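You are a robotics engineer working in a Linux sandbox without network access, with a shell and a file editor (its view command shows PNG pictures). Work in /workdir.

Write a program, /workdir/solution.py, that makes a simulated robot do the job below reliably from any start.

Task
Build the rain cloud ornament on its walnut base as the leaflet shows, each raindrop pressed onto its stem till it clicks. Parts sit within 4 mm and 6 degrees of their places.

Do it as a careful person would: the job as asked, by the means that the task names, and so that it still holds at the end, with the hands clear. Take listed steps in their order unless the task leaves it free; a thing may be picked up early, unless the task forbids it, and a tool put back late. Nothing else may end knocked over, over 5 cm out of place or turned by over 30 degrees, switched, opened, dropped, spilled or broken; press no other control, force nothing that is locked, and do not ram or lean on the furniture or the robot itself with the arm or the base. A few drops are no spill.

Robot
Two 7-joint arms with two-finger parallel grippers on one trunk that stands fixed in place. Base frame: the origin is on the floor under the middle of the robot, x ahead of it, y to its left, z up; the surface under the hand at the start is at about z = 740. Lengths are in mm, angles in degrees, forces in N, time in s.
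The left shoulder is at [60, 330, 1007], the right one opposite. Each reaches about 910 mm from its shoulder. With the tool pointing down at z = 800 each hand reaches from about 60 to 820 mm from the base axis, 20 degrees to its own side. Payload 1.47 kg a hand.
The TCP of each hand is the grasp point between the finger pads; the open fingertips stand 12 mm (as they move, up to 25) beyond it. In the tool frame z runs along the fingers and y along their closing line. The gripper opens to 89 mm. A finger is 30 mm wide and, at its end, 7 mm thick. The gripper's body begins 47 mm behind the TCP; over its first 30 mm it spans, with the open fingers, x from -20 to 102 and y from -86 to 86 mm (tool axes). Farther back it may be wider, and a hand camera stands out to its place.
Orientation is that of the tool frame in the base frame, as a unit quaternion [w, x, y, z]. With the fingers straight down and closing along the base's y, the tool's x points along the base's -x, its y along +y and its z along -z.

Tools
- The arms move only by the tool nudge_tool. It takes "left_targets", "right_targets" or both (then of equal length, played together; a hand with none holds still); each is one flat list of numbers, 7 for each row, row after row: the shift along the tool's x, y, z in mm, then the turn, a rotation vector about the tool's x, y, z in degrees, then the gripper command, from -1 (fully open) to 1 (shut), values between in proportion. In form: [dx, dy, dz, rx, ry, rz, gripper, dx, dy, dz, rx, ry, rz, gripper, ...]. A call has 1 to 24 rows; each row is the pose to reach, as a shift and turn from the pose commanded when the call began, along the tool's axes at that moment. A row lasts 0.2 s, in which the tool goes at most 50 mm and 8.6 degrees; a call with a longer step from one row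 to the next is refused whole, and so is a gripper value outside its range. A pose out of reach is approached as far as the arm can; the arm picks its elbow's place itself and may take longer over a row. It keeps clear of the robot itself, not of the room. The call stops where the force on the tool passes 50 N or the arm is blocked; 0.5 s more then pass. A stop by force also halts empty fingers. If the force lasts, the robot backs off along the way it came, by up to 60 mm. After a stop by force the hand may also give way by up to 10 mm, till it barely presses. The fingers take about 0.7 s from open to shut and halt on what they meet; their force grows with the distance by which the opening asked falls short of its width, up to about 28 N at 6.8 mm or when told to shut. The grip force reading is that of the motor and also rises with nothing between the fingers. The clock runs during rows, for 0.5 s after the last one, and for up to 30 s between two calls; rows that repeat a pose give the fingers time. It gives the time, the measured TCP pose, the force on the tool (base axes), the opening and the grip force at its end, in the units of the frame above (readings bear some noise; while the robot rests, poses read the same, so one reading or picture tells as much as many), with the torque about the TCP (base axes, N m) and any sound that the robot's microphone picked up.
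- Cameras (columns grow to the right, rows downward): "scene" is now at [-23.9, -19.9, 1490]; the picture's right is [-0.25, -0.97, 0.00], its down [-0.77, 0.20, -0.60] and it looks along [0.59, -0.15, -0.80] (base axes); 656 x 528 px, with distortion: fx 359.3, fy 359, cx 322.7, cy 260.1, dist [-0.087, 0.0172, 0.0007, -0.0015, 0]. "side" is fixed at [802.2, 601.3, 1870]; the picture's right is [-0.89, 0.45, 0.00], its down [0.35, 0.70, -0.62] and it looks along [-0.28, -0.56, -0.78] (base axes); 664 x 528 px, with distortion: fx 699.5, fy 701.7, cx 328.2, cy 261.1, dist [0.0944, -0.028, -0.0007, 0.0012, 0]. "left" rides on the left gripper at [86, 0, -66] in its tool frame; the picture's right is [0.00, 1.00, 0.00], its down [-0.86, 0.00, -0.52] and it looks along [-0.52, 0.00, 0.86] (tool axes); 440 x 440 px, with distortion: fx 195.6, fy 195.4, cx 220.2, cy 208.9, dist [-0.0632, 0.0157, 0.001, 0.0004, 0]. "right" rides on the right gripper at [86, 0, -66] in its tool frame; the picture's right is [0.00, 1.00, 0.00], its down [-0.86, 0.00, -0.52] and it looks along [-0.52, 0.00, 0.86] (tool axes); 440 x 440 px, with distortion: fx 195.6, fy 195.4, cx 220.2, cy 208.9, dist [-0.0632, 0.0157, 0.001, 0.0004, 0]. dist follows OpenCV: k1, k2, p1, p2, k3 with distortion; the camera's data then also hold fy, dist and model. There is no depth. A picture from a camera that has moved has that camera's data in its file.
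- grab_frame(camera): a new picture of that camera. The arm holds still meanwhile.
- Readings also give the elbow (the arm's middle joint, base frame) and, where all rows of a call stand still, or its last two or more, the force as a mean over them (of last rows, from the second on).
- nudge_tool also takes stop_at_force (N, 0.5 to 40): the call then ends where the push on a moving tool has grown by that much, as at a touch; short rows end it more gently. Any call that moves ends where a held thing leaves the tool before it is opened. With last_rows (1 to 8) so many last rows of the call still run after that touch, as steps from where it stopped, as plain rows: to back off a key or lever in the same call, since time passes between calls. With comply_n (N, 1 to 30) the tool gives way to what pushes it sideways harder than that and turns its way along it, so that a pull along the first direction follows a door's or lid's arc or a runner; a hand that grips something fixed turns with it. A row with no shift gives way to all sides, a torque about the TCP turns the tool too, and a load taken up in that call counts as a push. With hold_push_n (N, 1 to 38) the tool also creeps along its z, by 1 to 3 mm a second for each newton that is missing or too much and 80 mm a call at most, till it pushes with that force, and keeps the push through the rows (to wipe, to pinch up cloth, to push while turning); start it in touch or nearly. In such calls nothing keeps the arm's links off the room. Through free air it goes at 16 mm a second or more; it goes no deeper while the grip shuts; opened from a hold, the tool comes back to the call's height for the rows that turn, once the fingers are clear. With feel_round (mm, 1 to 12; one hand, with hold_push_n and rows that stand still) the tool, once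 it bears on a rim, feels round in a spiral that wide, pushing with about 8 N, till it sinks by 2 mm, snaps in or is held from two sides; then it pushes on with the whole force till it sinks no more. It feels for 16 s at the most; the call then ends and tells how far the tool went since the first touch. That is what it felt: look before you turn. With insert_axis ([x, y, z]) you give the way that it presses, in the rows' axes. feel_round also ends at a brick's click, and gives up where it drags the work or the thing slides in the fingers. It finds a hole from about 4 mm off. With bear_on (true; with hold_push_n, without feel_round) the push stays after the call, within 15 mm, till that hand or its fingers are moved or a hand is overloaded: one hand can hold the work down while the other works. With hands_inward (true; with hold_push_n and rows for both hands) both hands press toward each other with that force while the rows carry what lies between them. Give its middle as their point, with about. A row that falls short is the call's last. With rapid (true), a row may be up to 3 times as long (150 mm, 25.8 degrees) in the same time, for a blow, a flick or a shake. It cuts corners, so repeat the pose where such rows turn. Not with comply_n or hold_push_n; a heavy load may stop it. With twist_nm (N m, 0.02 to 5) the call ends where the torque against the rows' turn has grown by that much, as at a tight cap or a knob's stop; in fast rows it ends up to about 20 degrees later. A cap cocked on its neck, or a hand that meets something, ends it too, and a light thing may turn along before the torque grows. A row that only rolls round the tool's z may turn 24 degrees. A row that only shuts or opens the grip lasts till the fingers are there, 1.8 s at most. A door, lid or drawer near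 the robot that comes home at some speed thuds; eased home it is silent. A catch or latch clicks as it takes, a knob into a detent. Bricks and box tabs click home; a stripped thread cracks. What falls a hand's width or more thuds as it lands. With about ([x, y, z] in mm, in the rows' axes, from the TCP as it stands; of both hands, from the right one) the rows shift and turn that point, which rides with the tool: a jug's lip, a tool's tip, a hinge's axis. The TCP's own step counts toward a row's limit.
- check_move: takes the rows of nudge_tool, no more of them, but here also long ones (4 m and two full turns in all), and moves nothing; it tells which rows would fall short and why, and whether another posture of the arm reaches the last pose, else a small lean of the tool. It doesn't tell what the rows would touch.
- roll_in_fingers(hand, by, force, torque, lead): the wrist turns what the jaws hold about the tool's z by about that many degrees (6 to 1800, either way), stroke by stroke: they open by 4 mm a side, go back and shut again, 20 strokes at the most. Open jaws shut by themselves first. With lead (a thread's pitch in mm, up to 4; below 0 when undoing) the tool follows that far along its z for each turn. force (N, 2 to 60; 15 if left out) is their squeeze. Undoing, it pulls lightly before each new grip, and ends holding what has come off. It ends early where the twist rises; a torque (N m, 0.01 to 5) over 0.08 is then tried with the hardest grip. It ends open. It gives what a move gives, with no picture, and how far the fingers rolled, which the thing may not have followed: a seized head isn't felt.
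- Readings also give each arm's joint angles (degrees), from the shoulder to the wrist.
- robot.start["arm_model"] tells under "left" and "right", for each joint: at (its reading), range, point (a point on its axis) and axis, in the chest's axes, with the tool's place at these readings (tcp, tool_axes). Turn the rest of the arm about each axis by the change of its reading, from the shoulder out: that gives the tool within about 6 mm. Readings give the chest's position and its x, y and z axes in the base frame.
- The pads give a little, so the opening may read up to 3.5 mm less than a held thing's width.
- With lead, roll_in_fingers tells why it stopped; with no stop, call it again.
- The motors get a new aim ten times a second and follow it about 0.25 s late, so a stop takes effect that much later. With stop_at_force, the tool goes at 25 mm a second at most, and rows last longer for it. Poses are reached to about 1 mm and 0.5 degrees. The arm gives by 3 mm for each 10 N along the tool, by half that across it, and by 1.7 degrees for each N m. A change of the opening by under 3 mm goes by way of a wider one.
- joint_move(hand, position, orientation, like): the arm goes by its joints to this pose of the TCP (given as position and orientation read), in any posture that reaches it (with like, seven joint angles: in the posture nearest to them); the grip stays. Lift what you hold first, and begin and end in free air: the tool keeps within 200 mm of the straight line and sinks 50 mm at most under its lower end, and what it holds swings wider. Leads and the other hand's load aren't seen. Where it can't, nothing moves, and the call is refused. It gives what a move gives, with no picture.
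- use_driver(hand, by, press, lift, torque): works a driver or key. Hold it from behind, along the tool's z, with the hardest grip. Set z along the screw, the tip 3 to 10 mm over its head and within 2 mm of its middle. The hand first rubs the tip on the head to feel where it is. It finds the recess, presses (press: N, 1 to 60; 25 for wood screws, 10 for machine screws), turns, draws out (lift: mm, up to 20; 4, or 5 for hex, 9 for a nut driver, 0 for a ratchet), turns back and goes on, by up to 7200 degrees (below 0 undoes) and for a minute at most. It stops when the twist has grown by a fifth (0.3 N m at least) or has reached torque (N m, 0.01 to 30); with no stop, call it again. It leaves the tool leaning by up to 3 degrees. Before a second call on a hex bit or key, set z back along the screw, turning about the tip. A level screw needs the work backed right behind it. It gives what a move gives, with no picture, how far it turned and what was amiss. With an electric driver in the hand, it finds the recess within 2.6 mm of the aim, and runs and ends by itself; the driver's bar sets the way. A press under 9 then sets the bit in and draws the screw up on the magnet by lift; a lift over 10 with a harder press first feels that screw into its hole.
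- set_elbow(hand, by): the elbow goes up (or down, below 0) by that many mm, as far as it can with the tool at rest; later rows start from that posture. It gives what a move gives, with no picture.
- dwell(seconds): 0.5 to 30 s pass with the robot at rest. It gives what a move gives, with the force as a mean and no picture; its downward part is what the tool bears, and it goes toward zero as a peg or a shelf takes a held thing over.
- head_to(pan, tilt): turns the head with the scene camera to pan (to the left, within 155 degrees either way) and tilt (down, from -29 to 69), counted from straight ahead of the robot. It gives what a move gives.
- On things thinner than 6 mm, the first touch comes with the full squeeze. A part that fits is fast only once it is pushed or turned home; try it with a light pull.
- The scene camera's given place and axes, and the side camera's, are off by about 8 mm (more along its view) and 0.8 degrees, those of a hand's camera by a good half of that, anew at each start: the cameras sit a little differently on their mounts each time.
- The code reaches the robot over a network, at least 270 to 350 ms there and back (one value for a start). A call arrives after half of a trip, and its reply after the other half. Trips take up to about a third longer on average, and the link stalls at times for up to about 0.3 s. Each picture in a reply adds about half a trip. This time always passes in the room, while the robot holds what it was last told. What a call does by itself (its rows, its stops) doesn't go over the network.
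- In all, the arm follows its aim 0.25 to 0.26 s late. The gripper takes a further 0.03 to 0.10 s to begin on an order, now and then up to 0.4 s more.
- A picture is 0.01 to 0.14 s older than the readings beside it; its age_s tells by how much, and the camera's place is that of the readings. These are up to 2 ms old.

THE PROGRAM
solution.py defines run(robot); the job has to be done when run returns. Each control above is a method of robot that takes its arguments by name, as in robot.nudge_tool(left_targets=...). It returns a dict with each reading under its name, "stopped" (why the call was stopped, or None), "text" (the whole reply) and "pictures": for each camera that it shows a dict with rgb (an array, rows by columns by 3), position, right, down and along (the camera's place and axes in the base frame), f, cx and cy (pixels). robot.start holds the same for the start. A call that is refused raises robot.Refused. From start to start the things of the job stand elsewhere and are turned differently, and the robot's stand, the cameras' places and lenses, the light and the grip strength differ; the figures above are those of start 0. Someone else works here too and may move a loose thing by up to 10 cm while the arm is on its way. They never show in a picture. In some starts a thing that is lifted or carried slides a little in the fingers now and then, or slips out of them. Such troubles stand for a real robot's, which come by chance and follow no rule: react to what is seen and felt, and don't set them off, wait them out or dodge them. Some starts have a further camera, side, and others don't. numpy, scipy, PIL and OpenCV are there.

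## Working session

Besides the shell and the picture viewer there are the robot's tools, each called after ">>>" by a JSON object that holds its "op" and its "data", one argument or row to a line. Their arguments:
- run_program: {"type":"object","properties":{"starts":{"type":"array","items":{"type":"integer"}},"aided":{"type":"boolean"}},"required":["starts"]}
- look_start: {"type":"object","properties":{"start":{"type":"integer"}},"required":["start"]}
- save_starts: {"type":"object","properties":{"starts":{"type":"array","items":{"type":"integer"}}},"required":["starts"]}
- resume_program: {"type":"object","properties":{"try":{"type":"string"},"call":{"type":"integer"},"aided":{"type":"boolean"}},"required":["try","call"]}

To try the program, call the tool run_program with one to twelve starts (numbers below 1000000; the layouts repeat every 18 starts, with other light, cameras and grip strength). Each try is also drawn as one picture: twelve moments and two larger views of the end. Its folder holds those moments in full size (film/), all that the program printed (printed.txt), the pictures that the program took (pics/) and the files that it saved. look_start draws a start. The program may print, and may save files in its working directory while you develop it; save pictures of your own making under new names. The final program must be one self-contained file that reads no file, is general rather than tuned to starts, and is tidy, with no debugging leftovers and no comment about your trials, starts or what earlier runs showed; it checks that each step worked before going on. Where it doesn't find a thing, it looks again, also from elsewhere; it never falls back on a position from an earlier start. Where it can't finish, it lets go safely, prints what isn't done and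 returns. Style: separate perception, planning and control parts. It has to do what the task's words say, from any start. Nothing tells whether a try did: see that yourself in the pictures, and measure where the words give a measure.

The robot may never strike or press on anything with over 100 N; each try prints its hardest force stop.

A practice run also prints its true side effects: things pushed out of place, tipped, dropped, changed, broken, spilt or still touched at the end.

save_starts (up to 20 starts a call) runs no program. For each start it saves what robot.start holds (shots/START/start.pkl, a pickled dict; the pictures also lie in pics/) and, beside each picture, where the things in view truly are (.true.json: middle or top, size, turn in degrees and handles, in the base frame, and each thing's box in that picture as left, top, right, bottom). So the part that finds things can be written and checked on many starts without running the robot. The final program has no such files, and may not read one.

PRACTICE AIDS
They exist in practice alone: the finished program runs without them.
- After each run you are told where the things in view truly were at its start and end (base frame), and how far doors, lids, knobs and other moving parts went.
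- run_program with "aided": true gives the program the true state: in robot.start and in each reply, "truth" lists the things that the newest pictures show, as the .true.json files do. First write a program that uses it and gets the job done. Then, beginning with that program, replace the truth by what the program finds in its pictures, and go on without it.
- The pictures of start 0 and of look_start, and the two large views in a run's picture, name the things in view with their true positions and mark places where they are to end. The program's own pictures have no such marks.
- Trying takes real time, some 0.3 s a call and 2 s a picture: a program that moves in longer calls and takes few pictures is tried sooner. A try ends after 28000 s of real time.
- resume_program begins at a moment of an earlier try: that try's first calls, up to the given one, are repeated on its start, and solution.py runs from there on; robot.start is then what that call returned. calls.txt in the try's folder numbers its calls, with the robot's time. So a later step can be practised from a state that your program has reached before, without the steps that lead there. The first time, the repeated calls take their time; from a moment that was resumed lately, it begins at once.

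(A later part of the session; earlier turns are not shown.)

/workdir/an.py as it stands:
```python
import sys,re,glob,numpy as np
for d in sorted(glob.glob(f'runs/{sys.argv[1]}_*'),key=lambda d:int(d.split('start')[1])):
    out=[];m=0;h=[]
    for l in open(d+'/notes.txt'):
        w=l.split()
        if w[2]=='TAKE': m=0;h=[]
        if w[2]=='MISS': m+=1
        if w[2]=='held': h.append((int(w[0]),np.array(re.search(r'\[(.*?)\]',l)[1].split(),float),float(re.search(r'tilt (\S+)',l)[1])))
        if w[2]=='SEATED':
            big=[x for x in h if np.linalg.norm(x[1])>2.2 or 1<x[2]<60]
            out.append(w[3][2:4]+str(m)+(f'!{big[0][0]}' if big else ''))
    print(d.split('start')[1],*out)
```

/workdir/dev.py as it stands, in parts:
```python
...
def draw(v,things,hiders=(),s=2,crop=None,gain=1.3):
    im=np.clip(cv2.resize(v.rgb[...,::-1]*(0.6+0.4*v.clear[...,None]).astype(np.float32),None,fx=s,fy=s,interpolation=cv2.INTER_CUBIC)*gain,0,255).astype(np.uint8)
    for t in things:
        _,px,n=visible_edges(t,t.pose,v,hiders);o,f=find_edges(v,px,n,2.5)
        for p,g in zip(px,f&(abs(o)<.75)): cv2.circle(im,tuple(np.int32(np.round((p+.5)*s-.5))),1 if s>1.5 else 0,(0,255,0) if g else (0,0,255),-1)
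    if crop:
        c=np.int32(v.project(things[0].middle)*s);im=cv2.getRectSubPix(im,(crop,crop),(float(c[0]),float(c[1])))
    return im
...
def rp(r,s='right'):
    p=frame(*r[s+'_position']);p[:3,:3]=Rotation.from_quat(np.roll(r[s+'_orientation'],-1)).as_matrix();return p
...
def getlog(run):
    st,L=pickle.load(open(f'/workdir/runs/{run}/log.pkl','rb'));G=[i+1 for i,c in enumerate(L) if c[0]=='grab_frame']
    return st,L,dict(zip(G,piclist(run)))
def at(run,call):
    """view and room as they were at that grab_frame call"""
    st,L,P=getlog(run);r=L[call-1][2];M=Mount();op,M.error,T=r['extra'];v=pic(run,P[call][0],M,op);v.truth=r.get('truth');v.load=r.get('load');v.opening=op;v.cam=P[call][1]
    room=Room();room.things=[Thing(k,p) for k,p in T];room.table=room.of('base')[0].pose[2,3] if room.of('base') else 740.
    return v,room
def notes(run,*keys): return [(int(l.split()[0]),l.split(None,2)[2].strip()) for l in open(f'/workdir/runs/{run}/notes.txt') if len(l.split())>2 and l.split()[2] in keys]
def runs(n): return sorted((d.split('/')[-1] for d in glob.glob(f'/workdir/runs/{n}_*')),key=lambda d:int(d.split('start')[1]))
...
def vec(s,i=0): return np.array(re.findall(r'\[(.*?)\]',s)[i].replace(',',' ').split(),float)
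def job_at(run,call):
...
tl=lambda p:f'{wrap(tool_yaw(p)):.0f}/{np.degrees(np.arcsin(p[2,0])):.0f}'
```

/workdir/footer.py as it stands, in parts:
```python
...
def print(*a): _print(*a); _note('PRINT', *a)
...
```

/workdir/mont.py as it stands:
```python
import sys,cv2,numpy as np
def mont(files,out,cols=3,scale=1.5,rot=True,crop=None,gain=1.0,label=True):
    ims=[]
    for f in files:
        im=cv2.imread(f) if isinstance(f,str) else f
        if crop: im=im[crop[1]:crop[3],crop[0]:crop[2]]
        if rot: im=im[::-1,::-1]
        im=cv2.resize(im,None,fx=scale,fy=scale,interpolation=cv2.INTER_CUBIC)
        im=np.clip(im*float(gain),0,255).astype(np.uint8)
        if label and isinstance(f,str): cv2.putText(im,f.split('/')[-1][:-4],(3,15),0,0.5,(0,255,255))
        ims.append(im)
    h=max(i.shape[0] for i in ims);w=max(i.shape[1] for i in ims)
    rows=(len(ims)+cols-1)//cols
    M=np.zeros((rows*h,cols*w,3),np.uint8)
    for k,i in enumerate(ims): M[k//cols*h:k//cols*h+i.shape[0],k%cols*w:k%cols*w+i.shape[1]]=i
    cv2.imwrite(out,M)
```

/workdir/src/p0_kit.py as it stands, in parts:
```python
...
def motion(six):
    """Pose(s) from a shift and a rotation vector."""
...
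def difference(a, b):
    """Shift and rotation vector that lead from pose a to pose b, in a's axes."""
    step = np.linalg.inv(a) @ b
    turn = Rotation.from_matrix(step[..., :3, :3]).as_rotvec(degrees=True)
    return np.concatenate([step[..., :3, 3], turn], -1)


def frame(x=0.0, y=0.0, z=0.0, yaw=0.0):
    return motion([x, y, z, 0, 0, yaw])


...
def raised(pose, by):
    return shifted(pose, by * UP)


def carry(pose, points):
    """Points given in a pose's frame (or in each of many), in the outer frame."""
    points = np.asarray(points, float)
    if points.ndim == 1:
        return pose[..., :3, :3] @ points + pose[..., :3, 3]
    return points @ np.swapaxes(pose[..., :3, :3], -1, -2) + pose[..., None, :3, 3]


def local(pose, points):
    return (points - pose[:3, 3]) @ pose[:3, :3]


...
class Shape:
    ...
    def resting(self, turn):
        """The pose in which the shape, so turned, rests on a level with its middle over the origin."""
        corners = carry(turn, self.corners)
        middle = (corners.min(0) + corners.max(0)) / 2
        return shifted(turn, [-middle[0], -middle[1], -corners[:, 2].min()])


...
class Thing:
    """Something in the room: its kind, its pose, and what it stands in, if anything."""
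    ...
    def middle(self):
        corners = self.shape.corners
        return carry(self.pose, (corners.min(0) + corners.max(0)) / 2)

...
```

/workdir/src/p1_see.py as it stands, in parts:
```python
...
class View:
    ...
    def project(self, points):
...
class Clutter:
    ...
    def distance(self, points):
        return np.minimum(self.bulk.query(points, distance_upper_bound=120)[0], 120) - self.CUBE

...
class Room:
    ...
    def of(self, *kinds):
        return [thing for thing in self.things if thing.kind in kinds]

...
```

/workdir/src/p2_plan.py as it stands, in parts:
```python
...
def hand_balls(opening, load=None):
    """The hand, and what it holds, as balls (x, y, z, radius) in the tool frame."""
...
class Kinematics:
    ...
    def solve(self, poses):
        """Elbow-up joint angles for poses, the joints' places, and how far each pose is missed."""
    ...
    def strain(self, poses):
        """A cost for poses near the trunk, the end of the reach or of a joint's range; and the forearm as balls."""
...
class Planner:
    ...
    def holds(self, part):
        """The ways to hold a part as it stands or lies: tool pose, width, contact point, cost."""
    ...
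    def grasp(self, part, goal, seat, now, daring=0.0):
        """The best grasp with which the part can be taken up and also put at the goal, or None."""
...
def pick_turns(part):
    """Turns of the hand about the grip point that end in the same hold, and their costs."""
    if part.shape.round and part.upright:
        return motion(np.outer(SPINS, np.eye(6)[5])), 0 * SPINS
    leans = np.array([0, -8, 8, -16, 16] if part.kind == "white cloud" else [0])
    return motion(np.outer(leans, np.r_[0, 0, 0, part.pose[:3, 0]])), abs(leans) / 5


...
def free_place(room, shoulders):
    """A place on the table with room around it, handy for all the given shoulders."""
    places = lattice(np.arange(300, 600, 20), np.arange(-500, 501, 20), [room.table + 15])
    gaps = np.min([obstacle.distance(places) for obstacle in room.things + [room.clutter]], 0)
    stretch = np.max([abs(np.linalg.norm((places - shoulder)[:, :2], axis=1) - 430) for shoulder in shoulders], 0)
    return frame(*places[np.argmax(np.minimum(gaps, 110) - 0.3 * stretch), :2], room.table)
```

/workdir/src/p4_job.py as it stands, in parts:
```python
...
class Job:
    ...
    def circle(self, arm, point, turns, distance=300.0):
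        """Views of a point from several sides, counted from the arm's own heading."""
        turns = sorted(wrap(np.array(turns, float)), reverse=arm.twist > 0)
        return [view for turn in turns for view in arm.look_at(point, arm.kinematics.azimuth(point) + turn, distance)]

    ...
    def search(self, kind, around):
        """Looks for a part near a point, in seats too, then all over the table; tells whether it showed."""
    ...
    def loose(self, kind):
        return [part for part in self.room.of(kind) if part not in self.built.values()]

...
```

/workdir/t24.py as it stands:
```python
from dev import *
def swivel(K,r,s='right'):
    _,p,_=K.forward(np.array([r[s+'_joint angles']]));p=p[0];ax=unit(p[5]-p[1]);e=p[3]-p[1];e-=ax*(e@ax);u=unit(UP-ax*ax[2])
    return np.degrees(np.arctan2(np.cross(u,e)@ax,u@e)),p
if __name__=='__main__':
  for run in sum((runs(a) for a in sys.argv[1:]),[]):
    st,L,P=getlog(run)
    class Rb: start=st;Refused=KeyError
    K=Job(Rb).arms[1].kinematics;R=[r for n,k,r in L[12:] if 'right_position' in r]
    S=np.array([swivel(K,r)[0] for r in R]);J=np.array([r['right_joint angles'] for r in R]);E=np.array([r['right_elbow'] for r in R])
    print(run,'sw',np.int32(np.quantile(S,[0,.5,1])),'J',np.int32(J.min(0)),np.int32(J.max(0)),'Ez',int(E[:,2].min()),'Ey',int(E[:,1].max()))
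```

```bash
cd /workdir; cat show.sh; grep -n "TAKE r post" runs/014_start31/notes.txt; awk '/TAKE r post/{f=1} f' runs/014_start31/notes.txt | cut -c1-140; python an.py 014
```

```text
awk -v a=$2 -v b=$3 '$1>=a && $1<=b' runs/$1/notes.txt | grep -Ev "${4:-ZZZ}" | sed 's/  */ /g; s/\[ /[/g; s/ \]/]/g; s/true-est(tool)//' | cut -c1-${5:-130}
101:186 t407 TAKE r post [638.  -6. 849.] yaw135 tilt-30 cost0.8
109:201 t442 TAKE r post [642. 105. 849.] yaw-90 tilt-30 cost0.9
186 t407 TAKE r post [638.  -6. 849.] yaw135 tilt-30 cost0.8
190 t421 feel 4 [-0.6 -0.3  0.3] [-0.1, -0.3, 0.2] 
194 t429 held post true-est(tool) [ 0.1  0.7 -1. ] tilt 0 w 10.0 28.1
194 t429 track base True 1.00 [ 0.3 -0.1 -0.3] true-est [0.5 0.7 0. ]
194 t429 INSERT [579. -90. 852.] yaw90 tilt-30
197 t434 feel 3 [-0.3  0.4 21.9] [-0.7, 0.9, -0.1] stop
198 t438 feel 6 [-0.1  0.4  6.1] [-0.7, -0.1, -0.4] stop
201 t442 SEATED ('post', -110) [579. -90. 962.] yaw90 tilt-30 [ 32  34   4  70 -26  92 -50]
201 t442 TAKE r post [642. 105. 849.] yaw-90 tilt-30 cost0.9
206 t460 feel 4 [ 0.2 -0.   0.4] [0.2, 0.1, -0.3] 
210 t471 held post true-est(tool) [-0.1 -0.7  0.3] tilt 0 w 9.9 28.0
210 t471 track base True 0.98 [-0.6 -0.6  0.1] true-est [1.2 0.2 0. ]
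210 t471 INSERT [ 579. -319.  852.] yaw-90 tilt-30
213 t478 feel 3 [0.2 0.4 5.1] [0.3, 0.1, 1.1] stop
216 t482 SEATED ('post', 110) [ 579. -319.  964.] yaw-90 tilt-30 [  8  14 -21 103  36  74  63]
216 t482 TAKE r white cloud [ 719. -403.  834.] yaw-102 tilt0 cost0.4
218 t486 track white cloud True 0.70 [-0.7 -0.5 -0.1] true-est [1.3 0.4 0. ]
220 t492 feel 4 [ 0.4  0.5 -0.4] [-0.7, -0.2, -0.1] 
224 t500 held white cloud true-est(tool) [ 0.5 -1.2  0.2] tilt 0 w 24.2 28.2
224 t500 track base True 1.00 [0.9 0.6 0. ] true-est [0.6 1.1 0. ]
224 t500 INSERT [ 579. -204.  997.] yaw-90 tilt0
227 t508 feel 3 [ 0.3 -0.1  4.7] [0.1, 0.5, -1.7] stop
230 t511 verdict white cloud 0
232 t516 verdict white cloud 0
234 t521 verdict white cloud 0
237 t529 verdict white cloud 0
237 t529 SEATED ('white cloud', 0) [ 548. -134. 1160.] yaw114 tilt-12 [ 27  14   0  67 -12  98 -87]
237 t529 TAKE r sun [ 540. -500.  818.] yaw90 tilt0 cost0.2
241 t540 feel 4 [-1.  -0.2  0.1] [0.7, 0.5, 0.0] 
245 t548 held sun true-est(tool) [0.2 0.9 0.4] tilt 1 w 10.1 28.2
245 t548 track white cloud True 0.97 [-0.3  0.4 -0.2] true-est [ 0.2 -0.2  0. ]
245 t548 INSERT [ 580. -265. 1041.] yaw90 tilt0
248 t556 feel 3 [0.1 0.  5. ] [-0.2, -0.2, 0.2] stop
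251 t559 verdict sun 0
253 t563 verdict sun 0
255 t568 verdict sun 0
259 t581 verdict sun 0
259 t581 SEATED ('sun', 60.0) [ 560. -200. 1202.] yaw107 tilt-12 [ 15  16   7  57 -14 106 -88]
259 t581 TAKE r gray cloud [ 540. -410.  805.] yaw-90 tilt0 cost0.6
264 t596 feel 4 [-0.9 -0.1  0.5] [0.0, 0.3, -0.5] 
268 t604 held gray cloud true-est(tool) [-0.7 -0.9  3.9] tilt 1 w 10.2 27.5
268 t604 track white cloud True 0.20 [-0.7  0.   0.1] true-est [1.2 0.2 0. ]
268 t604 INSERT [ 580. -144. 1029.] yaw-90 tilt-0
271 t612 feel 3 [-0.1  0.8  8.8] [-0.5, -0.5, 0.6] stop
272 t614 feel 6 [0.4 0.3 9.8] [0.1, -0.3, 0.6] stop
273 t618 feel 15 [ 1.6  0.8 12.2] [0.5, 0.5, 15.1] 
276 t621 verdict gray cloud 0
278 t626 verdict gray cloud 0
280 t631 verdict gray cloud 0
283 t640 SEATED ('gray cloud', -60.0) [ 553.  -96. 1173.] yaw120 tilt-12 [ 17  21  20  56 -19 104 -87]
287 t648 verdict short stem 0
287 t648 verdict short stem 0
289 t651 verdict short stem 0
291 t657 verdict short stem 0
294 t666 verdict short stem 0
294 t666 verdict short stem 0
294 t666 verdict short stem 0
294 t666 verdict short stem 0
294 t666 verdict short stem 0
294 t666 verdict short stem 0
297 t674 verdict short stem 0
300 t681 verdict short stem 0
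303 t690 verdict short stem 0
303 t690 verdict short stem 0
303 t690 verdict short stem 0
303 t690 verdict short stem 0
303 t690 verdict short stem 0
303 t690 verdict short stem 0
303 t690 verdict short stem 0
303 t690 verdict short stem 0
303 t690 verdict short stem 0
306 t698 verdict short stem 0
308 t701 verdict short stem 0
311 t709 verdict short stem 0
311 t709 verdict long stem 0
311 t709 verdict long stem 0
311 t709 verdict long stem 0
311 t709 verdict long stem 0
311 t709 verdict long stem 0
311 t709 verdict long stem 0
311 t709 verdict long stem 0
311 t709 verdict long stem 0
311 t709 verdict long stem 0
311 t709 verdict long stem 0
311 t709 verdict long stem 0
311 t709 verdict long stem 0
311 t709 verdict long stem 0
311 t709 verdict long stem 0
311 t709 verdict raindrop 0
311 t709 verdict raindrop 0
311 t709 verdict raindrop 0
311 t709 verdict raindrop 0
311 t709 verdict raindrop 0
311 t709 verdict raindrop 0
311 t709 verdict raindrop 0
311 t709 verdict raindrop 0
311 t709 verdict raindrop 0
311 t709 verdict raindrop 0
311 t709 verdict raindrop 0
311 t709 verdict raindrop 0
311 t709 verdict raindrop 0
311 t709 verdict raindrop 0
311 t709 verdict raindrop 0
311 t709 verdict raindrop 0
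311 t709 verdict raindrop 0
311 t709 verdict raindrop 0
311 t709 verdict raindrop 0
311 t709 verdict raindrop 0
311 t709 verdict raindrop 0
311 t709 verdict raindrop 0
311 t709 verdict raindrop 0
311 t709 verdict raindrop 0
311 t709 verdict raindrop 0
311 t709 verdict raindrop 0
311 t709 verdict raindrop 0
311 t709 verdict raindrop 0
311 t709 verdict raindrop 0
311 t709 verdict raindrop 0
311 t709 verdict post 0
311 t709 verdict post 0
311 t709 verdict post 0
311 t709 verdict post 0
311 t709 verdict post -1
311 t709 verdict post 0
311 t709 verdict post 0
311 t709 verdict post 0
311 t709 verdict post 0
311 t709 verdict post 0
311 t709 verdict post 0
311 t709 verdict post 0
311 t709 verdict white cloud 0
311 t709 verdict white cloud 0
311 t709 verdict white cloud 0
311 t709 verdict white cloud -1
311 t709 verdict white cloud 0
311 t709 verdict white cloud 0
311 t709 verdict white cloud -1
311 t709 verdict white cloud -1
311 t709 verdict white cloud 0
311 t709 verdict sun 0
311 t709 verdict sun 0
311 t709 verdict sun 0
311 t709 verdict sun 0
311 t709 verdict sun 0
311 t709 verdict sun 0
311 t709 verdict sun 0
311 t709 verdict sun 0
311 t709 verdict sun -1
311 t709 verdict sun 0
311 t709 verdict gray cloud 0
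311 t709 verdict gray cloud 0
311 t709 verdict gray cloud 0
311 t709 verdict gray cloud 0
311 t709 verdict gray cloud 0
311 t709 verdict gray cloud 0
311 t709 verdict gray cloud 0
311 t709 verdict gray cloud 0
311 t709 verdict gray cloud -1
311 t709 verdict gray cloud 0
313 t718 PRINT The ornament is built.
19 sh0 sh0!69 sh0 lo0 lo0 ra0 ra0 ra0 ra0!205 ra1!221 po0 po0 wh0 su0 gr0
21 sh0 sh1 sh0 lo1 lo19!116 ra0 ra0 ra0 ra0 ra0 po0 po0 wh0!294 su0 gr0!343
23 sh0 sh0 sh0 lo0 lo2 ra0 ra0 ra0 ra0 ra0 po0 po0 wh0 su0 gr0
25 sh0 sh0!63 sh0 lo0!95 lo0 ra0 ra0!140 ra0 ra0 ra0 po0 po0 wh0 su0 gr0
26 sh0 sh0 sh0 lo0 lo0 ra0 ra0 ra0 ra0 ra0 po0 po0 wh0 su0 gr0
28 sh0 sh0 sh0 lo0 lo0 ra0 ra0 ra0 ra0
29 sh0 sh0 sh2 lo0 lo0 ra0 ra0 ra0 ra0 ra0 po0 po0
31 sh0 sh0 sh1 lo0 lo0 ra0 ra0 ra0 ra0 ra0 po0 po0 wh0 su0 gr0!268
33 sh0 sh0 sh4 lo0 lo0!120 ra0 ra0!149 ra0 ra0 ra0 po0 po0 wh0 su0 gr0
34 sh0 sh1 sh0 lo0 lo0 ra0 ra0 ra0 ra0 ra0 po0!197 po0 wh0 su0 gr0!270
35 sh0 sh0 sh0 lo0 lo0 ra0 ra0 ra0 ra0 ra0 po0 po0 wh0 su0 gr0
52 sh2 sh1 sh1 lo0 lo0 ra0 ra0 ra0 ra0 ra0 po0 po0 wh0 su0 gr0
```

View /workdir/runs/014_start31/film.png

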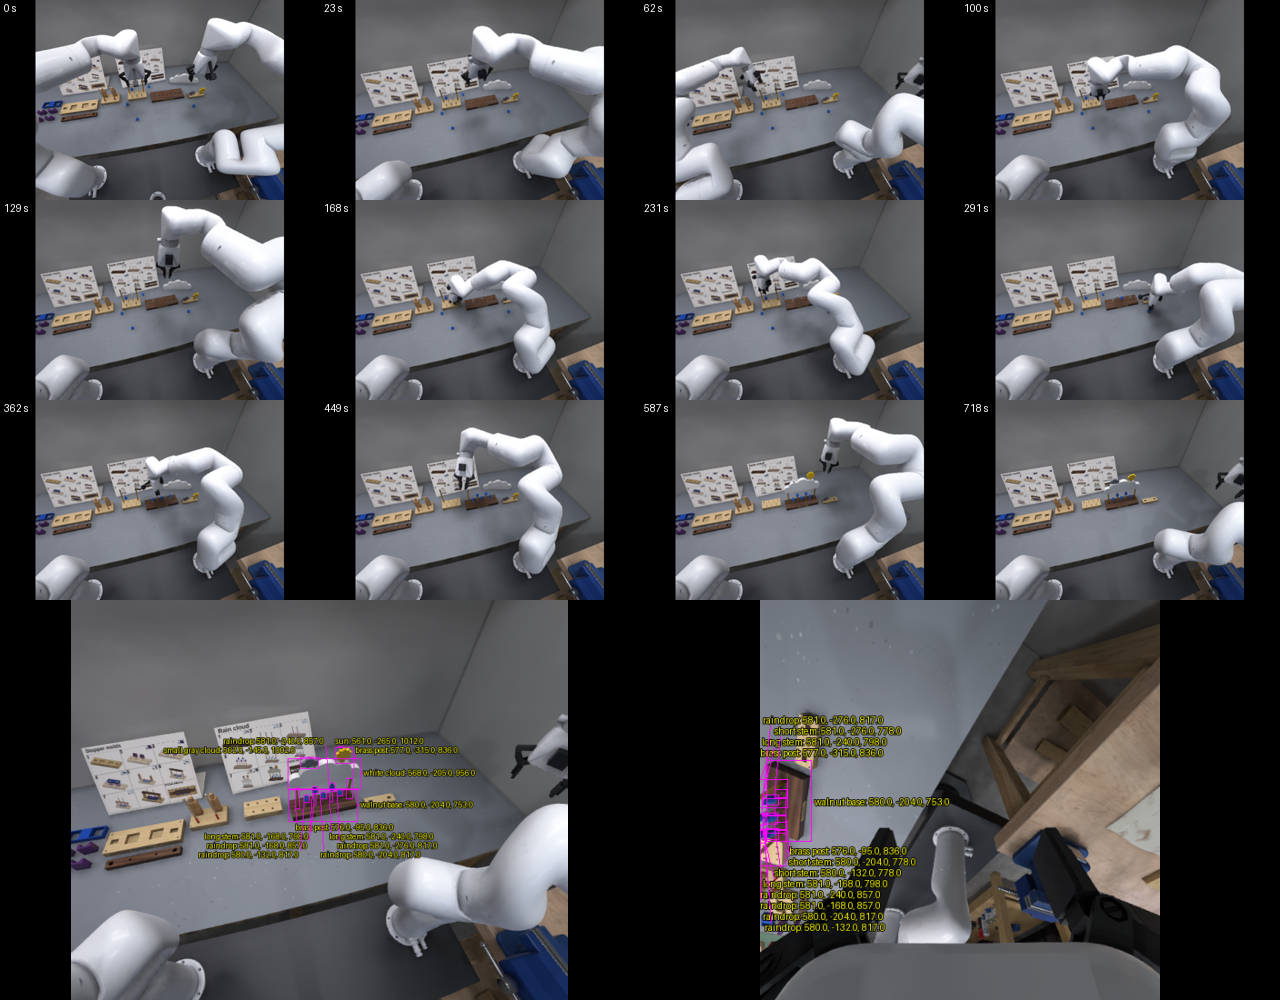

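```bash
cd /workdir; cat > tr.py <<'E'
from dev import *
run,a,b,pat=sys.argv[1],int(sys.argv[2]),int(sys.argv[3]),sys.argv[4]
st,L,P=getlog(run)
for i in range(a-1,min(b,len(L))):
    n,k,r=L[i]
    if n=='grab_frame': print(i+1,'pic',P[i+1],[(t['name'][:7],np.round(t['centre'],1).tolist(),t['tilt']) for t in r.get('truth') or [] if re.search(pat,t['name'])])
    elif not isinstance(r,str):
        h='left' if 'left_targets' in k or k.get('hand')=='left' else 'right'
        print(i+1,n[:5],h[0],len(k.get(h+'_targets',[]))//7,r[h+'_position'],tl(rp(r,h)),r[h+'_contact_force'],r[h+'_gripper_width'],(r['stopped'] or '')[:18],r.get('heard') or '')
E
python tr.py 014_start31 268 280 'cloud|post'; ./show.sh 014_start29 195 330 "verdict|feel 4|track base True" | head -70
```

```text
268 pic (310, 'right') [('brass p', [581.0, -314.0, 835.0], 0), ('brass p', [580.0, -94.0, 835.0], 0), ('white c', [581.0, -204.0, 956.0], 0), ('small g', [581.0, -144.0, 1039.0], 1)]
269 nudge r 1 [580.8, -143.7, 1068.9] -90/-0 [-0.7, -0.2, -0.3] 10.2  
270 nudge r 1 [579.9, -144.1, 1055.8] -90/-0 [-0.3, 0.1, 0.1] 10.2  
271 nudge r 22 [580.0, -143.6, 1032.4] -90/-0 [-0.5, -0.5, 0.6] 10.2 stopped in row 20  
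272 nudge r 9 [580.5, -144.1, 1032.4] -90/-0 [0.1, -0.3, 0.6] 10.2 stopped in row 6 ( 
273 nudge r 11 [581.7, -143.6, 1031.8] -90/-1 [0.5, 0.5, 15.1] 10.2  
274 nudge r 1 [581.7, -143.4, 1031.2] -90/-1 [-0.4, 0.1, -0.3] 19.4  
275 nudge r 4 [580.9, -143.6, 1062.4] -90/0 [0.4, -0.5, -0.3] 19.4  
276 pic (319, 'right') [('brass p', [580.0, -314.0, 835.0], 0), ('brass p', [579.0, -94.0, 835.0], 0), ('white c', [580.0, -205.0, 956.0], 0), ('small g', [580.0, -144.0, 1002.0], 0)]
277 nudge r 21 [562.5, -151.4, 1180.8] 20/12 [-0.4, 0.8, -0.1] 88.9  
278 pic (321, 'right') [('brass p', [580.0, -314.0, 835.0], 0), ('brass p', [579.0, -94.0, 835.0], 0), ('white c', [580.0, -205.0, 956.0], 0), ('small g', [580.0, -144.0, 1002.0], 0)]
279 nudge r 15 [589.2, -199.1, 1172.5] -80/-12 [0.6, -0.4, -0.1] 88.9  
280 pic (323, 'right') [('brass p', [580.0, -314.0, 835.0], 0), ('brass p', [579.0, -94.0, 835.0], 0), ('white c', [580.0, -205.0, 956.0], 0), ('small g', [580.0, -144.0, 1002.0], 0)]
196 t431 UNWIND right 49 [-15 -17 -39 98 -11 95 5]
197 t433 unwound 0 [0.3 -0. -0.4 0.1 0.2 0.]
201 t444 UNWIND right 61 [-27 -21 47 98 16 96 37]
202 t446 unwound 0 [0.3 -0.3 0.2 -0.1 0. -0.]
206 t452 FOUND True [737.4 56.5 749.8] [-0.94, -0.21, -0.28] {'name': 'raindrop', 'centre': [738.0, 57.0, 750.0], 'size': [24.0, 2
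206 t452 TAKE l raindrop [743. 58. 768.] yaw-168 tilt-7 cost2.9
208 t465 UNWIND left 45 [-20 -17 -36 98 -10 95 4]
209 t467 unwound 0 [0.1 0.2 -0.1 0.3 0. -0.]
212 t482 STOP stopped in row 12 (left hand): the force on the tool passed 
212 t482 PRINT raindrop at +36 mm: the left arm fell short: stopped in row 12 (left hand): the force on the tool passed its limit 
215 t487 TAKE l raindrop [743. 58. 768.] yaw-168 tilt-7 cost2.7
217 t492 track raindrop True 0.98 [0. -0.2 0.3] true-est [0.6 -0.1 0.2]
221 t501 SETDOWN left [317. 3. 767.] yaw-33 tilt-7
222 t504 STOP stopped in row 4 (left hand): the force on the tool passed i
222 t504 PRINT raindrop at +36 mm: the left arm fell short: stopped in row 4 (left hand): the force on the tool passed its limit a
224 t507 SETDOWN left [475. 240. 767.] yaw0 tilt-7
225 t512 STOP stopped in row 3 (left hand): the force on the tool passed i
225 t512 PRINT raindrop at +36 mm: the left arm fell short: stopped in row 3 (left hand): the force on the tool passed its limit a
227 t516 SETDOWN left [475. 240. 767.] yaw0 tilt-7
230 t530 feel 3 [0.4 -2.2 8.2] [-0.4, 0.3, 0.8] stop
232 t533 TAKE l raindrop [477. 238. 768.] yaw0 tilt-7 cost1.1
234 t537 track raindrop True 0.94 [0.4 0.5 0.] true-est [0.3 -0.2 0.2]
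238 t546 SETDOWN left [316. 0. 767.] yaw0 tilt-7
240 t552 feel 3 [1.3 -1.7 8.1] [0.3, 0.7, 1.2] stop
242 t555 TAKE r raindrop [321. -2. 770.] yaw0 tilt-37 cost2.4
245 t564 UNWIND right 37 [-27 -14 -31 97 -7 95 1]
246 t566 unwound 0 [0.2 -0. -0.4 -0.1 0.1 -0.2]
249 t573 track raindrop True 0.92 [0.6 -2.2 -0.6] true-est [2. 0.2 0.2]
256 t590 held raindrop  [1.2 -0.7 -1.2] tilt 0 w 23.6 28.0
256 t590 INSERT [574. -126. 850.] yaw-93 tilt68
259 t597 HEARD snap
259 t597 feel 3 [0.4 -0.9 3.9] [-0.5, 0.0, 0.9] stop
262 t600 SEATED ('raindrop', 36) [574. -127. 915.] yaw-93 tilt68 [30 62 25 49 -66 126 136]
262 t600 TAKE r post [691. -15. 849.] yaw-105 tilt-30 cost0.9
263 t604 UNWIND right 40 [-18 -15 32 98 8 94 112]
264 t606 unwound 1 [-0.4 -0. -0.6 -0.2 0. -0.1]
272 t627 held post  [0.7 -0.5 -0.6] tilt 0 w 9.9 28.1
272 t627 INSERT [432. -139. 851.] yaw-34 tilt-30
275 t634 feel 3 [0.2 0.3 5.5] [0.5, -0.1, 0.0] stop
278 t638 SEATED ('post', -110) [431. -140. 961.] yaw-34 tilt-30 [5 5 9 112 21 83 42]
278 t638 TAKE r post [690. 105. 849.] yaw-105 tilt-30 cost1.0
286 t658 held post  [-0.1 -0.6 -0.3] tilt 0 w 9.9 27.9
286 t658 INSERT [648. -156. 852.] yaw-79 tilt-30
289 t666 feel 3 [0.6 -0. 4.6] [0.8, 0.2, -0.8] stop
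292 t669 SEATED ('post', 110) [648. -156. 962.] yaw-79 tilt-30 [0 30 7 80 27 73 76]
292 t669 TAKE r white cloud [719. -414. 834.] yaw-66 tilt7 cost0.4
294 t673 track white cloud True 0.89 [-0.5 -0.1 -0.1] true-est [0.8 -0.5 0.]
300 t686 held white cloud  [-2.9 -1. 35.1] tilt 1 w 23.8 28.0
300 t686 INSERT [536. -144. 996.] yaw-4 tilt7
303 t692 feel 3 [-0.2 -0.9 14.5] [-0.6, -2.2, -0.9] stop
304 t694 HEARD thud
304 t694 PRINT white cloud at +0 mm: the white cloud slipped out of the fingers
307 t699 SEARCH white cloud [538.6 -144.8 911.8]
324 t739 FOUND True [533.9 -252.1 752.] [-0.02, -1.0, 0.0] {'name': 'white cloud', 'centre': [535.0, -252.0, 752.0], 'size': [276.
324 t739 PRINT white cloud at +0 mm: no hand can get at the white cloud
327 t755 SEARCH white cloud [533.9 -252.1 752.]
```

```bash
cd /workdir; python tr.py 014_start31 281 313 'white' | grep -B2 -m1 "(.white c., .56" | cut -c1-150;  python tr.py 014_start29 209 226 'zzz' | grep -v pic| cut -c1-100; cat > t32.py <<'E'
from dev import *
for run in runs('011')+runs('014'):
    o=[f'{l.split()[1][:5]}@{c}:{np.linalg.norm(vec(l)):.0f}' for c,l in notes(run,'held') if np.linalg.norm(vec(l))>2.9]
    s=[f'FALL {l.split()[1][:5]}@{c}' for c,l in notes(run,'PRINT') if 'slipped' in l]
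    if o or s: print(run,*o,*s)
E
python t32.py; ./show.sh 014_start21 110 122; ./show.sh 014_start21 150 185 "MISS|verdict" | tail -18
```

```text
295 nudge r 22 [553.7, -246.1, 1161.7] -16/-12 [-0.6, 0.0, -0.5] 88.9  
296 nudge r 6 [657.8, -228.5, 987.2] -16/-12 [0.7, -0.3, -0.6] 88.9  
297 pic (341, 'right') [('white c', [568.0, -205.0, 956.0], 6)]
209 joint l 0 [227.1, 693.4, 1160.1] 60/0 [-1.1, -0.5, 0.4] 88.8  
210 nudge l 22 [365.7, 499.0, 1120.3] -39/-4 [-0.3, 0.2, -0.3] 88.8  
211 nudge l 22 [570.9, 134.9, 1014.2] -167/-10 [-0.2, 0.4, 0.2] 38.6  
212 nudge l 16 [756.3, 92.0, 874.9] -164/-18 [0.2, 0.2, -1.4] 38.6 stopped in row 12  
213 dwell r 0 [220.4, -679.6, 1118.9] -60/-0 [0.6, 0.0, 0.0] 88.3  
214 nudge l 1 [756.8, 92.4, 882.3] -164/-18 [1.0, 0.6, -0.4] 46.7  
215 nudge l 3 [756.2, 91.6, 918.0] -164/-18 [0.5, -0.3, -0.6] 46.7  
216 nudge l 4 [743.2, 56.9, 818.1] -168/-7 [0.2, 0.4, 0.2] 38.8  
218 nudge l 3 [743.5, 58.5, 774.5] -169/-7 [-0.4, 0.2, -0.5] 38.8  
219 nudge l 6 [743.1, 57.5, 766.5] -169/-7 [0.2, 0.8, -0.9] 38.8  
220 nudge l 3 [743.2, 57.6, 766.8] -169/-7 [-0.2, -0.2, 0.2] 23.6  
221 nudge l 6 [743.0, 56.5, 808.5] -169/-7 [0.0, -0.2, 0.1] 23.6  
222 nudge l 22 [704.4, 63.9, 832.7] -174/-5 [6.5, -5.5, -0.3] 23.6 stopped in row 4 ( 
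223 dwell r 0 [220.5, -679.4, 1119.4] -60/-0 [0.2, 1.1, 0.5] 88.3  
224 nudge l 3 [706.6, 64.5, 865.9] -173/-6 [1.6, -1.9, -1.5] 23.6  
225 nudge l 22 [698.3, 64.5, 866.7] -177/-5 [5.2, -2.9, 0.6] 23.6 stopped in row 3 ( 
226 dwell r 0 [220.4, -679.4, 1119.4] -60/-0 [0.5, 0.2, -0.6] 88.3  
011_start10 short@61:3 short@65:3 short@71:3 long@162:4 long@165:4 long@169:4 long@172:4 long@175:4 long@178:4 long@181:5 long@184:4 long@187:4 long@190:4 long@193:5 long@196:4 long@199:4 long@202:4 long@205:4 long@208:4 long@212:4 long@216:4 long@219:4 long@222:4 long@225:4 long@228:4 long@231:4 long@234:4 long@237:4 long@240:4 long@243:4 long@246:4 long@249:4 long@252:4 long@255:4 long@259:4 long@263:4 long@266:4 long@269:4 long@272:4 long@275:4 long@278:4 long@281:4 long@284:4 long@287:4 long@290:4 long@293:4 long@296:4 long@299:4
011_start13 gray@281:4
011_start14 short@59:8 short@63:7 long@93:3 long@100:3 long@103:3 long@106:3 long@109:3 long@112:3 long@115:3 long@118:3 long@121:3 long@124:3 long@127:3 FALL raind@234
011_start15 short@82:3
011_start17 FALL raind@201
014_start19 FALL raind@130
014_start21 long@116:17 long@163:16 white@294:10 gray@343:4
014_start29 white@300:35 FALL raind@187 FALL white@304
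014_start31 gray@268:4
014_start52 FALL raind@189
112 t253 feel 4 [-0.2 1. 0.] [0.1, 1.1, -0.6] 
116 t262 held long stem  [-1.1 0.5 16.6] tilt 0 w 8.0 27.8
116 t262 track base True 0.99 [0.5 -0.1 0.1] true-est [0.2 -0.2 0.5]
116 t262 INSERT [581. -151. 836.] yaw86 tilt8
119 t269 feel 3 [-0. 0.3 21.9] [0.0, -1.8, -0.1] stop
120 t270 feel 6 [0.4 -0. 22.9] [0.0, 0.6, 0.4] stop
120 t270 MISS [0.2 -0.6]
122 t274 feel 3 [0.3 -0.2 21.7] [0.1, 0.4, 0.3] stop
159 t335 feel 6 [-0.7 0.5 22.6] [-0.8, 0.4, 0.6] stop
159 t335 PRINT long stem at +36 mm: the long stem didn't go in
163 t342 held long stem  [-2.5 0.3 15.8] tilt 2 w 8.0 27.9
163 t342 track base True 1.00 [0.4 0.4 0.1] true-est [0.6 0.4 0.5]
163 t342 INSERT [581. -151. 836.] yaw101 tilt8
166 t346 feel 3 [0.4 0.6 39.5] [0.2, -0.6, -0.5] stop
167 t348 feel 6 [0.6 0.4 40.5] [-0.5, -0.2, 0.4] stop
169 t351 feel 3 [-0.9 0.6 39.5] [-0.5, 0.0, 0.7] stop
170 t353 feel 6 [-0.3 0.8 40.5] [0.5, -0.3, 1.1] stop
172 t356 feel 3 [-0.1 -0.2 39.3] [0.1, 0.0, 0.4] stop
173 t358 feel 6 [0.3 0.5 40.4] [0.9, 1.1, 0.6] stop
175 t360 feel 3 [-0.7 0.2 39.6] [0.7, 0.4, -0.1] stop
176 t362 feel 6 [-0.2 0.3 40.5] [0.1, -0.8, 0.7] stop
178 t365 feel 3 [-0.3 -0.2 39.3] [-0.3, 0.5, 0.3] stop
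179 t367 feel 6 [-0. 0. 40.3] [0.3, 0.2, 0.7] stop
181 t372 feel 3 [0.4 -0. 21.5] [-0.3, 0.6, 1.1] stop
182 t374 feel 6 [0.3 0.3 22.5] [0.8, -0.4, -1.0] stop
183 t377 feel 15 [-0. 0.8 25.1] [0.3, 0.1, 0.6] stop
```

```bash
cd /workdir; cat > t33.py <<'E'
from t24 import *
def rows_of(run,call):
    st,L,P=getlog(run);n,k,r=L[call-1];h='left' if 'left_targets' in k else 'right'
    p=next(L[j][2] for j in range(call-2,0,-1) if h+'_position' in L[j][2])
    R=np.reshape(k[h+'_targets'],(-1,7));return h,rp(p,h)@motion(R[:,:6]),(1-R[:,6])*44.5,p,r
if __name__=='__main__':
  for run,calls in (('014_start29',(212,222)),('014_start31',(295,296))):
    J=job_at(run,calls[0])
    for c in calls:
        h,W,op,p,r=rows_of(run,c);A=J.arms[h=='right'];print(run,c,p[h+'_joint angles'],r[h+'_joint angles'],A.kinematics.solve(rp(r,h)[None])[0].round())
        for i,(w,o) in enumerate(zip(W,op)):
            H=hand_balls(max(o,23));C=carry(w,H[:,:3]);fa=A.kinematics.strain(w[None])[1][0]
            g=min((float((t.distance(C)-H[:,3]).min()),t.kind,int((t.distance(C)-H[:,3]).argmin())) for t in J.room.things if t.kind!='raindrop')
            f=min((float(t.distance(fa).min()-58),t.kind) for t in J.room.things)
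            if g[0]<22 or f[0]<30: print('  ',i+1,np.int32(w[:3,3]),tl(w),f'{g[0]:.0f}',g[1],H[g[2]].round(),f'{f[0]:.0f}',f[1])
E
python t33.py
```

```text
014_start29 212 [-5.1, 7.8, 29.9, 103.3, -11.0, 62.0, -137.9] [7.8, 50.8, 22.9, 64.6, -33.0, 55.3, -127.1] [[  25.   49.   -6.   65.   -6.   51. -139.]]
   5 [665 114 938] -165/-14 7 post [-12. -23.  20.   4.] 228 post
   6 [683 110 922] -165/-15 12 post [ -9. -26.   7.   7.] 205 post
   7 [702 106 907] -165/-16 8 post [ 9. 26.  7.  7.] 182 post
   8 [721 102 892] -165/-16 6 post [  9.  26. -11.   7.] 159 post
   9 [739  98 876] -165/-17 5 post [ 12.  15. -56.  10.] 137 post
   10 [758  94 861] -164/-18 7 post [ 38.   0. -72.  20.] 114 post
   11 [767  91 853] -164/-18 13 post [ 38.   0. -72.  20.] 103 post
   12 [764  87 849] -165/-17 11 post [  0.  27. -75.  28.] 101 post
   13 [758  78 839] -165/-14 8 post [  0.  27. -95.  28.] 97 post
   14 [752  69 830] -166/-12 8 post [  0.  27. -95.  28.] 92 post
   15 [746  59 820] -167/-9 11 post [  0.  27. -95.  28.] 88 post
   16 [743  55 816] -168/-8 13 post [  0.  27. -95.  28.] 86 post
014_start29 222 [12.8, 65.6, 24.5, 46.0, -28.7, 66.5, -136.3] [7.6, 54.2, 27.4, 63.7, -27.9, 63.7, -137.8] [[  24.   51.   -2.   64.   -2.   60. -149.]]
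   1 [727  62 818] -169/-7 -3 post [  0.  27. -95.  28.] 92 post
   2 [696  75 838] -169/-7 -19 post [  0.  27. -75.  28.] 123 post
   3 [665  88 858] -169/-7 7 post [-16.  15.  25.   0.] 156 post
014_start31 295 [23.3, 29.5, 12.9, 73.9, -16.3, 84.6, -53.1] [9.6, 22.5, -4.4, 53.2, 6.9, 115.5, 24.2] [[  6.  22.   2.  53.   5. 115.  26.]]
014_start31 296 [9.6, 22.5, -4.4, 53.2, 6.9, 115.5, 24.2] [9.5, 41.0, -3.7, 53.6, 7.1, 96.8, 22.9] [[ 6. 41.  2. 54.  4. 97. 25.]]
   3 [ 605 -236 1074] -16/-12 12 sun [-12.  48.   9.   4.] 205 sun
   4 [ 626 -233 1039] -16/-12 11 sun [-16.  48.  12.   0.] 171 sun
```

```bash
cd /workdir; cat > t34.py <<'E'
from t33 import *
for run,c in (('014_start29',212),('014_start31',296),('014_start31',295)):
    J=job_at(run,c);h,W,op,p,r=rows_of(run,c);W=np.vstack([rp(p,h)[None],W]);o=[]
    for i in range(len(W)-1):
        F=W[i]@motion(np.outer(np.linspace(0,1,12),difference(W[i],W[i+1])));H=hand_balls(op[i]);C=carry(F,H[:,:3])
        g=min((float((t.distance(C)-H[:,3]).min()),t.kind) for t in J.room.things if t.kind!='raindrop')
        o.append(f'{g[0]:.0f}{g[1][:2]}')
        if c==212 and 7<i<12:
            for t in J.room.of('post')[:2]: print(i+1,local(W[i+1],carry(t.pose,[0,0,175])).round(),end=' ')
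            print('leaflet',min(float((t.distance(C)-H[:,3]).min()) for t in J.room.of('leaflet')))
    print(run,c,*o)
st,L,P=getlog('014_start29');print(L[211][2]['right_moment'],L[211][2]['left_moment'],[(t['name'],t['centre'],t['tilt']) for t in L[216][2]['truth'] if 'post' in t['name']], L[221][2]['left_moment'])
E
python t34.py; ls runs/014_start29/film runs/014_start29/pics | head -30 | tr '\n' ' '
```

```text
9 [ 28.  23. -55.] 9 [ 60. -92. -61.] leaflet 94.84274987166195
10 [ 39.  32. -75.] 10 [ 70. -84. -82.] leaflet 70.82834398358327
11 [ 44.  36. -85.] 11 [ 76. -79. -92.] leaflet 58.852022183613826
12 [ 41.  39. -88.] 12 [ 72. -76. -94.] leaflet 58.85202218361373
014_start29 212 94po 70po 46po 23po 7po 6po 8po 4po 4po 4po 7po 11po 8po 8po 8po 11po
014_start31 296 78su 43su 12su 1su 11su 27wh
014_start31 295 42wh 40gr 40gr 49gr 78gr 108gr 123gr 119gr 115gr 113gr 113gr 113gr 112su 106su 101su 96su 93su 92su 92su 92su 94su 96su
[0.02, 0.01, 0.01] [0.02, -0.04, 0.03] [('brass post', [692.0, 110.0, 832.0], 0), ('brass post', [692.0, -10.0, 832.0], 0)] [0.37, 0.49, -0.26]
runs/014_start29/film: 00_0s.png 01_35s.png 02_73s.png 03_121s.png 04_175s.png 05_251s.png 06_357s.png 07_492s.png 08_686s.png 09_813s.png 10_979s.png 11_1093s.png  runs/014_start29/pics: 000_left.json 000_left.png 000_right.json 000_right.png 000_scene.json 000_scene.png 000_side.json 000_side.png 006_left.json 006_left.png 009_left.json 009_left.png 012_scene.json 012_scene.png 014_right.json 
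```

```bash
cd /workdir
cat > t35.py <<'E'
from dev import *
run='014_start28';c=[c for c,l in notes(run,'PRINT')][0];J=job_at(run,c);step=('raindrop',36);p=J.loose('raindrop')[0];print(p.middle)
place=free_place(J.room,[a.kinematics.shoulder for a in J.arms]);print(place[:3,3])
goal=place@p.shape.resting(p.pose)
g=J.builder.planner.grasp(Thing(p.kind,goal),*J.goal(step),J.builder.pose);print('then',g and g.cost)
for A in J.arms:
    PL=A.planner;H=list(PL.holds(p));P=np.array([h[0] for h in H]);T,_=pick_turns(p);pv=frame(*H[0][2]);picks=(pv@T@np.linalg.inv(pv))[None]@P[:,None];picks=picks.reshape(-1,4,4);hb=hand_balls(39)
    s=np.isfinite(A.kinematics.strain(picks)[0]+A.kinematics.strain(raised(picks,52))[0]);print(A.side,'reach',s.sum())
    C=np.concatenate([carry(raised(picks,r),hb[:,:3]) for r in(0,26,52)],1);R=np.tile(hb[:,3],3)
    G={(t.kind,*np.int32(t.middle[:2]).tolist()):(t.distance(C)-R).min(1) for t in J.room.things if t is not p};G['clutter',]=(J.room.clutter.distance(C)-R).min(1)
    K=list(G);M=np.array([G[k] for k in K])
    for i in np.argsort(-np.where(s,M.min(0),-99))[:6]: print('  ',tl(picks[i]),[(K[j],int(M[j,i])) for j in np.argsort(M[:,i])[:3]])
st,L,P=getlog(run);cs=[k for k in P if k>c][2:5];ims=[]
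for k in cs:
    v,_=at(run,k);im=draw(v,[p],s=1.2);B=J.room.clutter.bulk.data;B=B[np.linalg.norm(B[:,:2]-p.middle[:2],axis=1)<200]
    for q in v.project(B[::3]): cv2.circle(im,tuple(np.int32(q*1.2)),0,(255,0,255),-1)
    ims.append(im)
cv2.imwrite('pics/a.png',np.hstack(ims[:2]))
E
python t35.py
```

```text
[728.82  86.16 758.29]
[340.     0.   740.79]
then 0.9138934072677904
left reach 190
   64/-7 [(('clutter',), 0), (('post', 691, 59), 1), (('rack', 669, 0), 4)]
   -101/7 [(('rack', 669, 0), -2), (('clutter',), 0), (('post', 691, 59), 7)]
   -116/7 [(('post', 691, 59), -3), (('clutter',), 0), (('rack', 669, 0), 4)]
   -116/0 [(('post', 691, 59), -3), (('rack', 669, 0), 4), (('clutter',), 16)]
   4/0 [(('post', 691, 59), -3), (('clutter',), 3), (('rack', 669, 0), 4)]
   -176/0 [(('post', 691, 59), -3), (('clutter',), 3), (('rack', 669, 0), 4)]
right reach 70
   4/53 [(('rack', 669, 0), -8), (('post', 691, 59), -7), (('clutter',), -6)]
   -176/-45 [(('post', 691, 59), -11), (('rack', 669, 0), -11), (('clutter',), -7)]
   4/45 [(('post', 691, 59), -11), (('clutter',), -7), (('rack', 669, 0), -5)]
   19/45 [(('post', 691, 59), -12), (('rack', 669, 0), 0), (('clutter',), 5)]
   19/53 [(('post', 691, 59), -12), (('rack', 669, 0), -2), (('clutter',), 6)]
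   -161/-45 [(('post', 691, 59), -13), (('rack', 669, 0), -11), (('clutter',), 5)]
```

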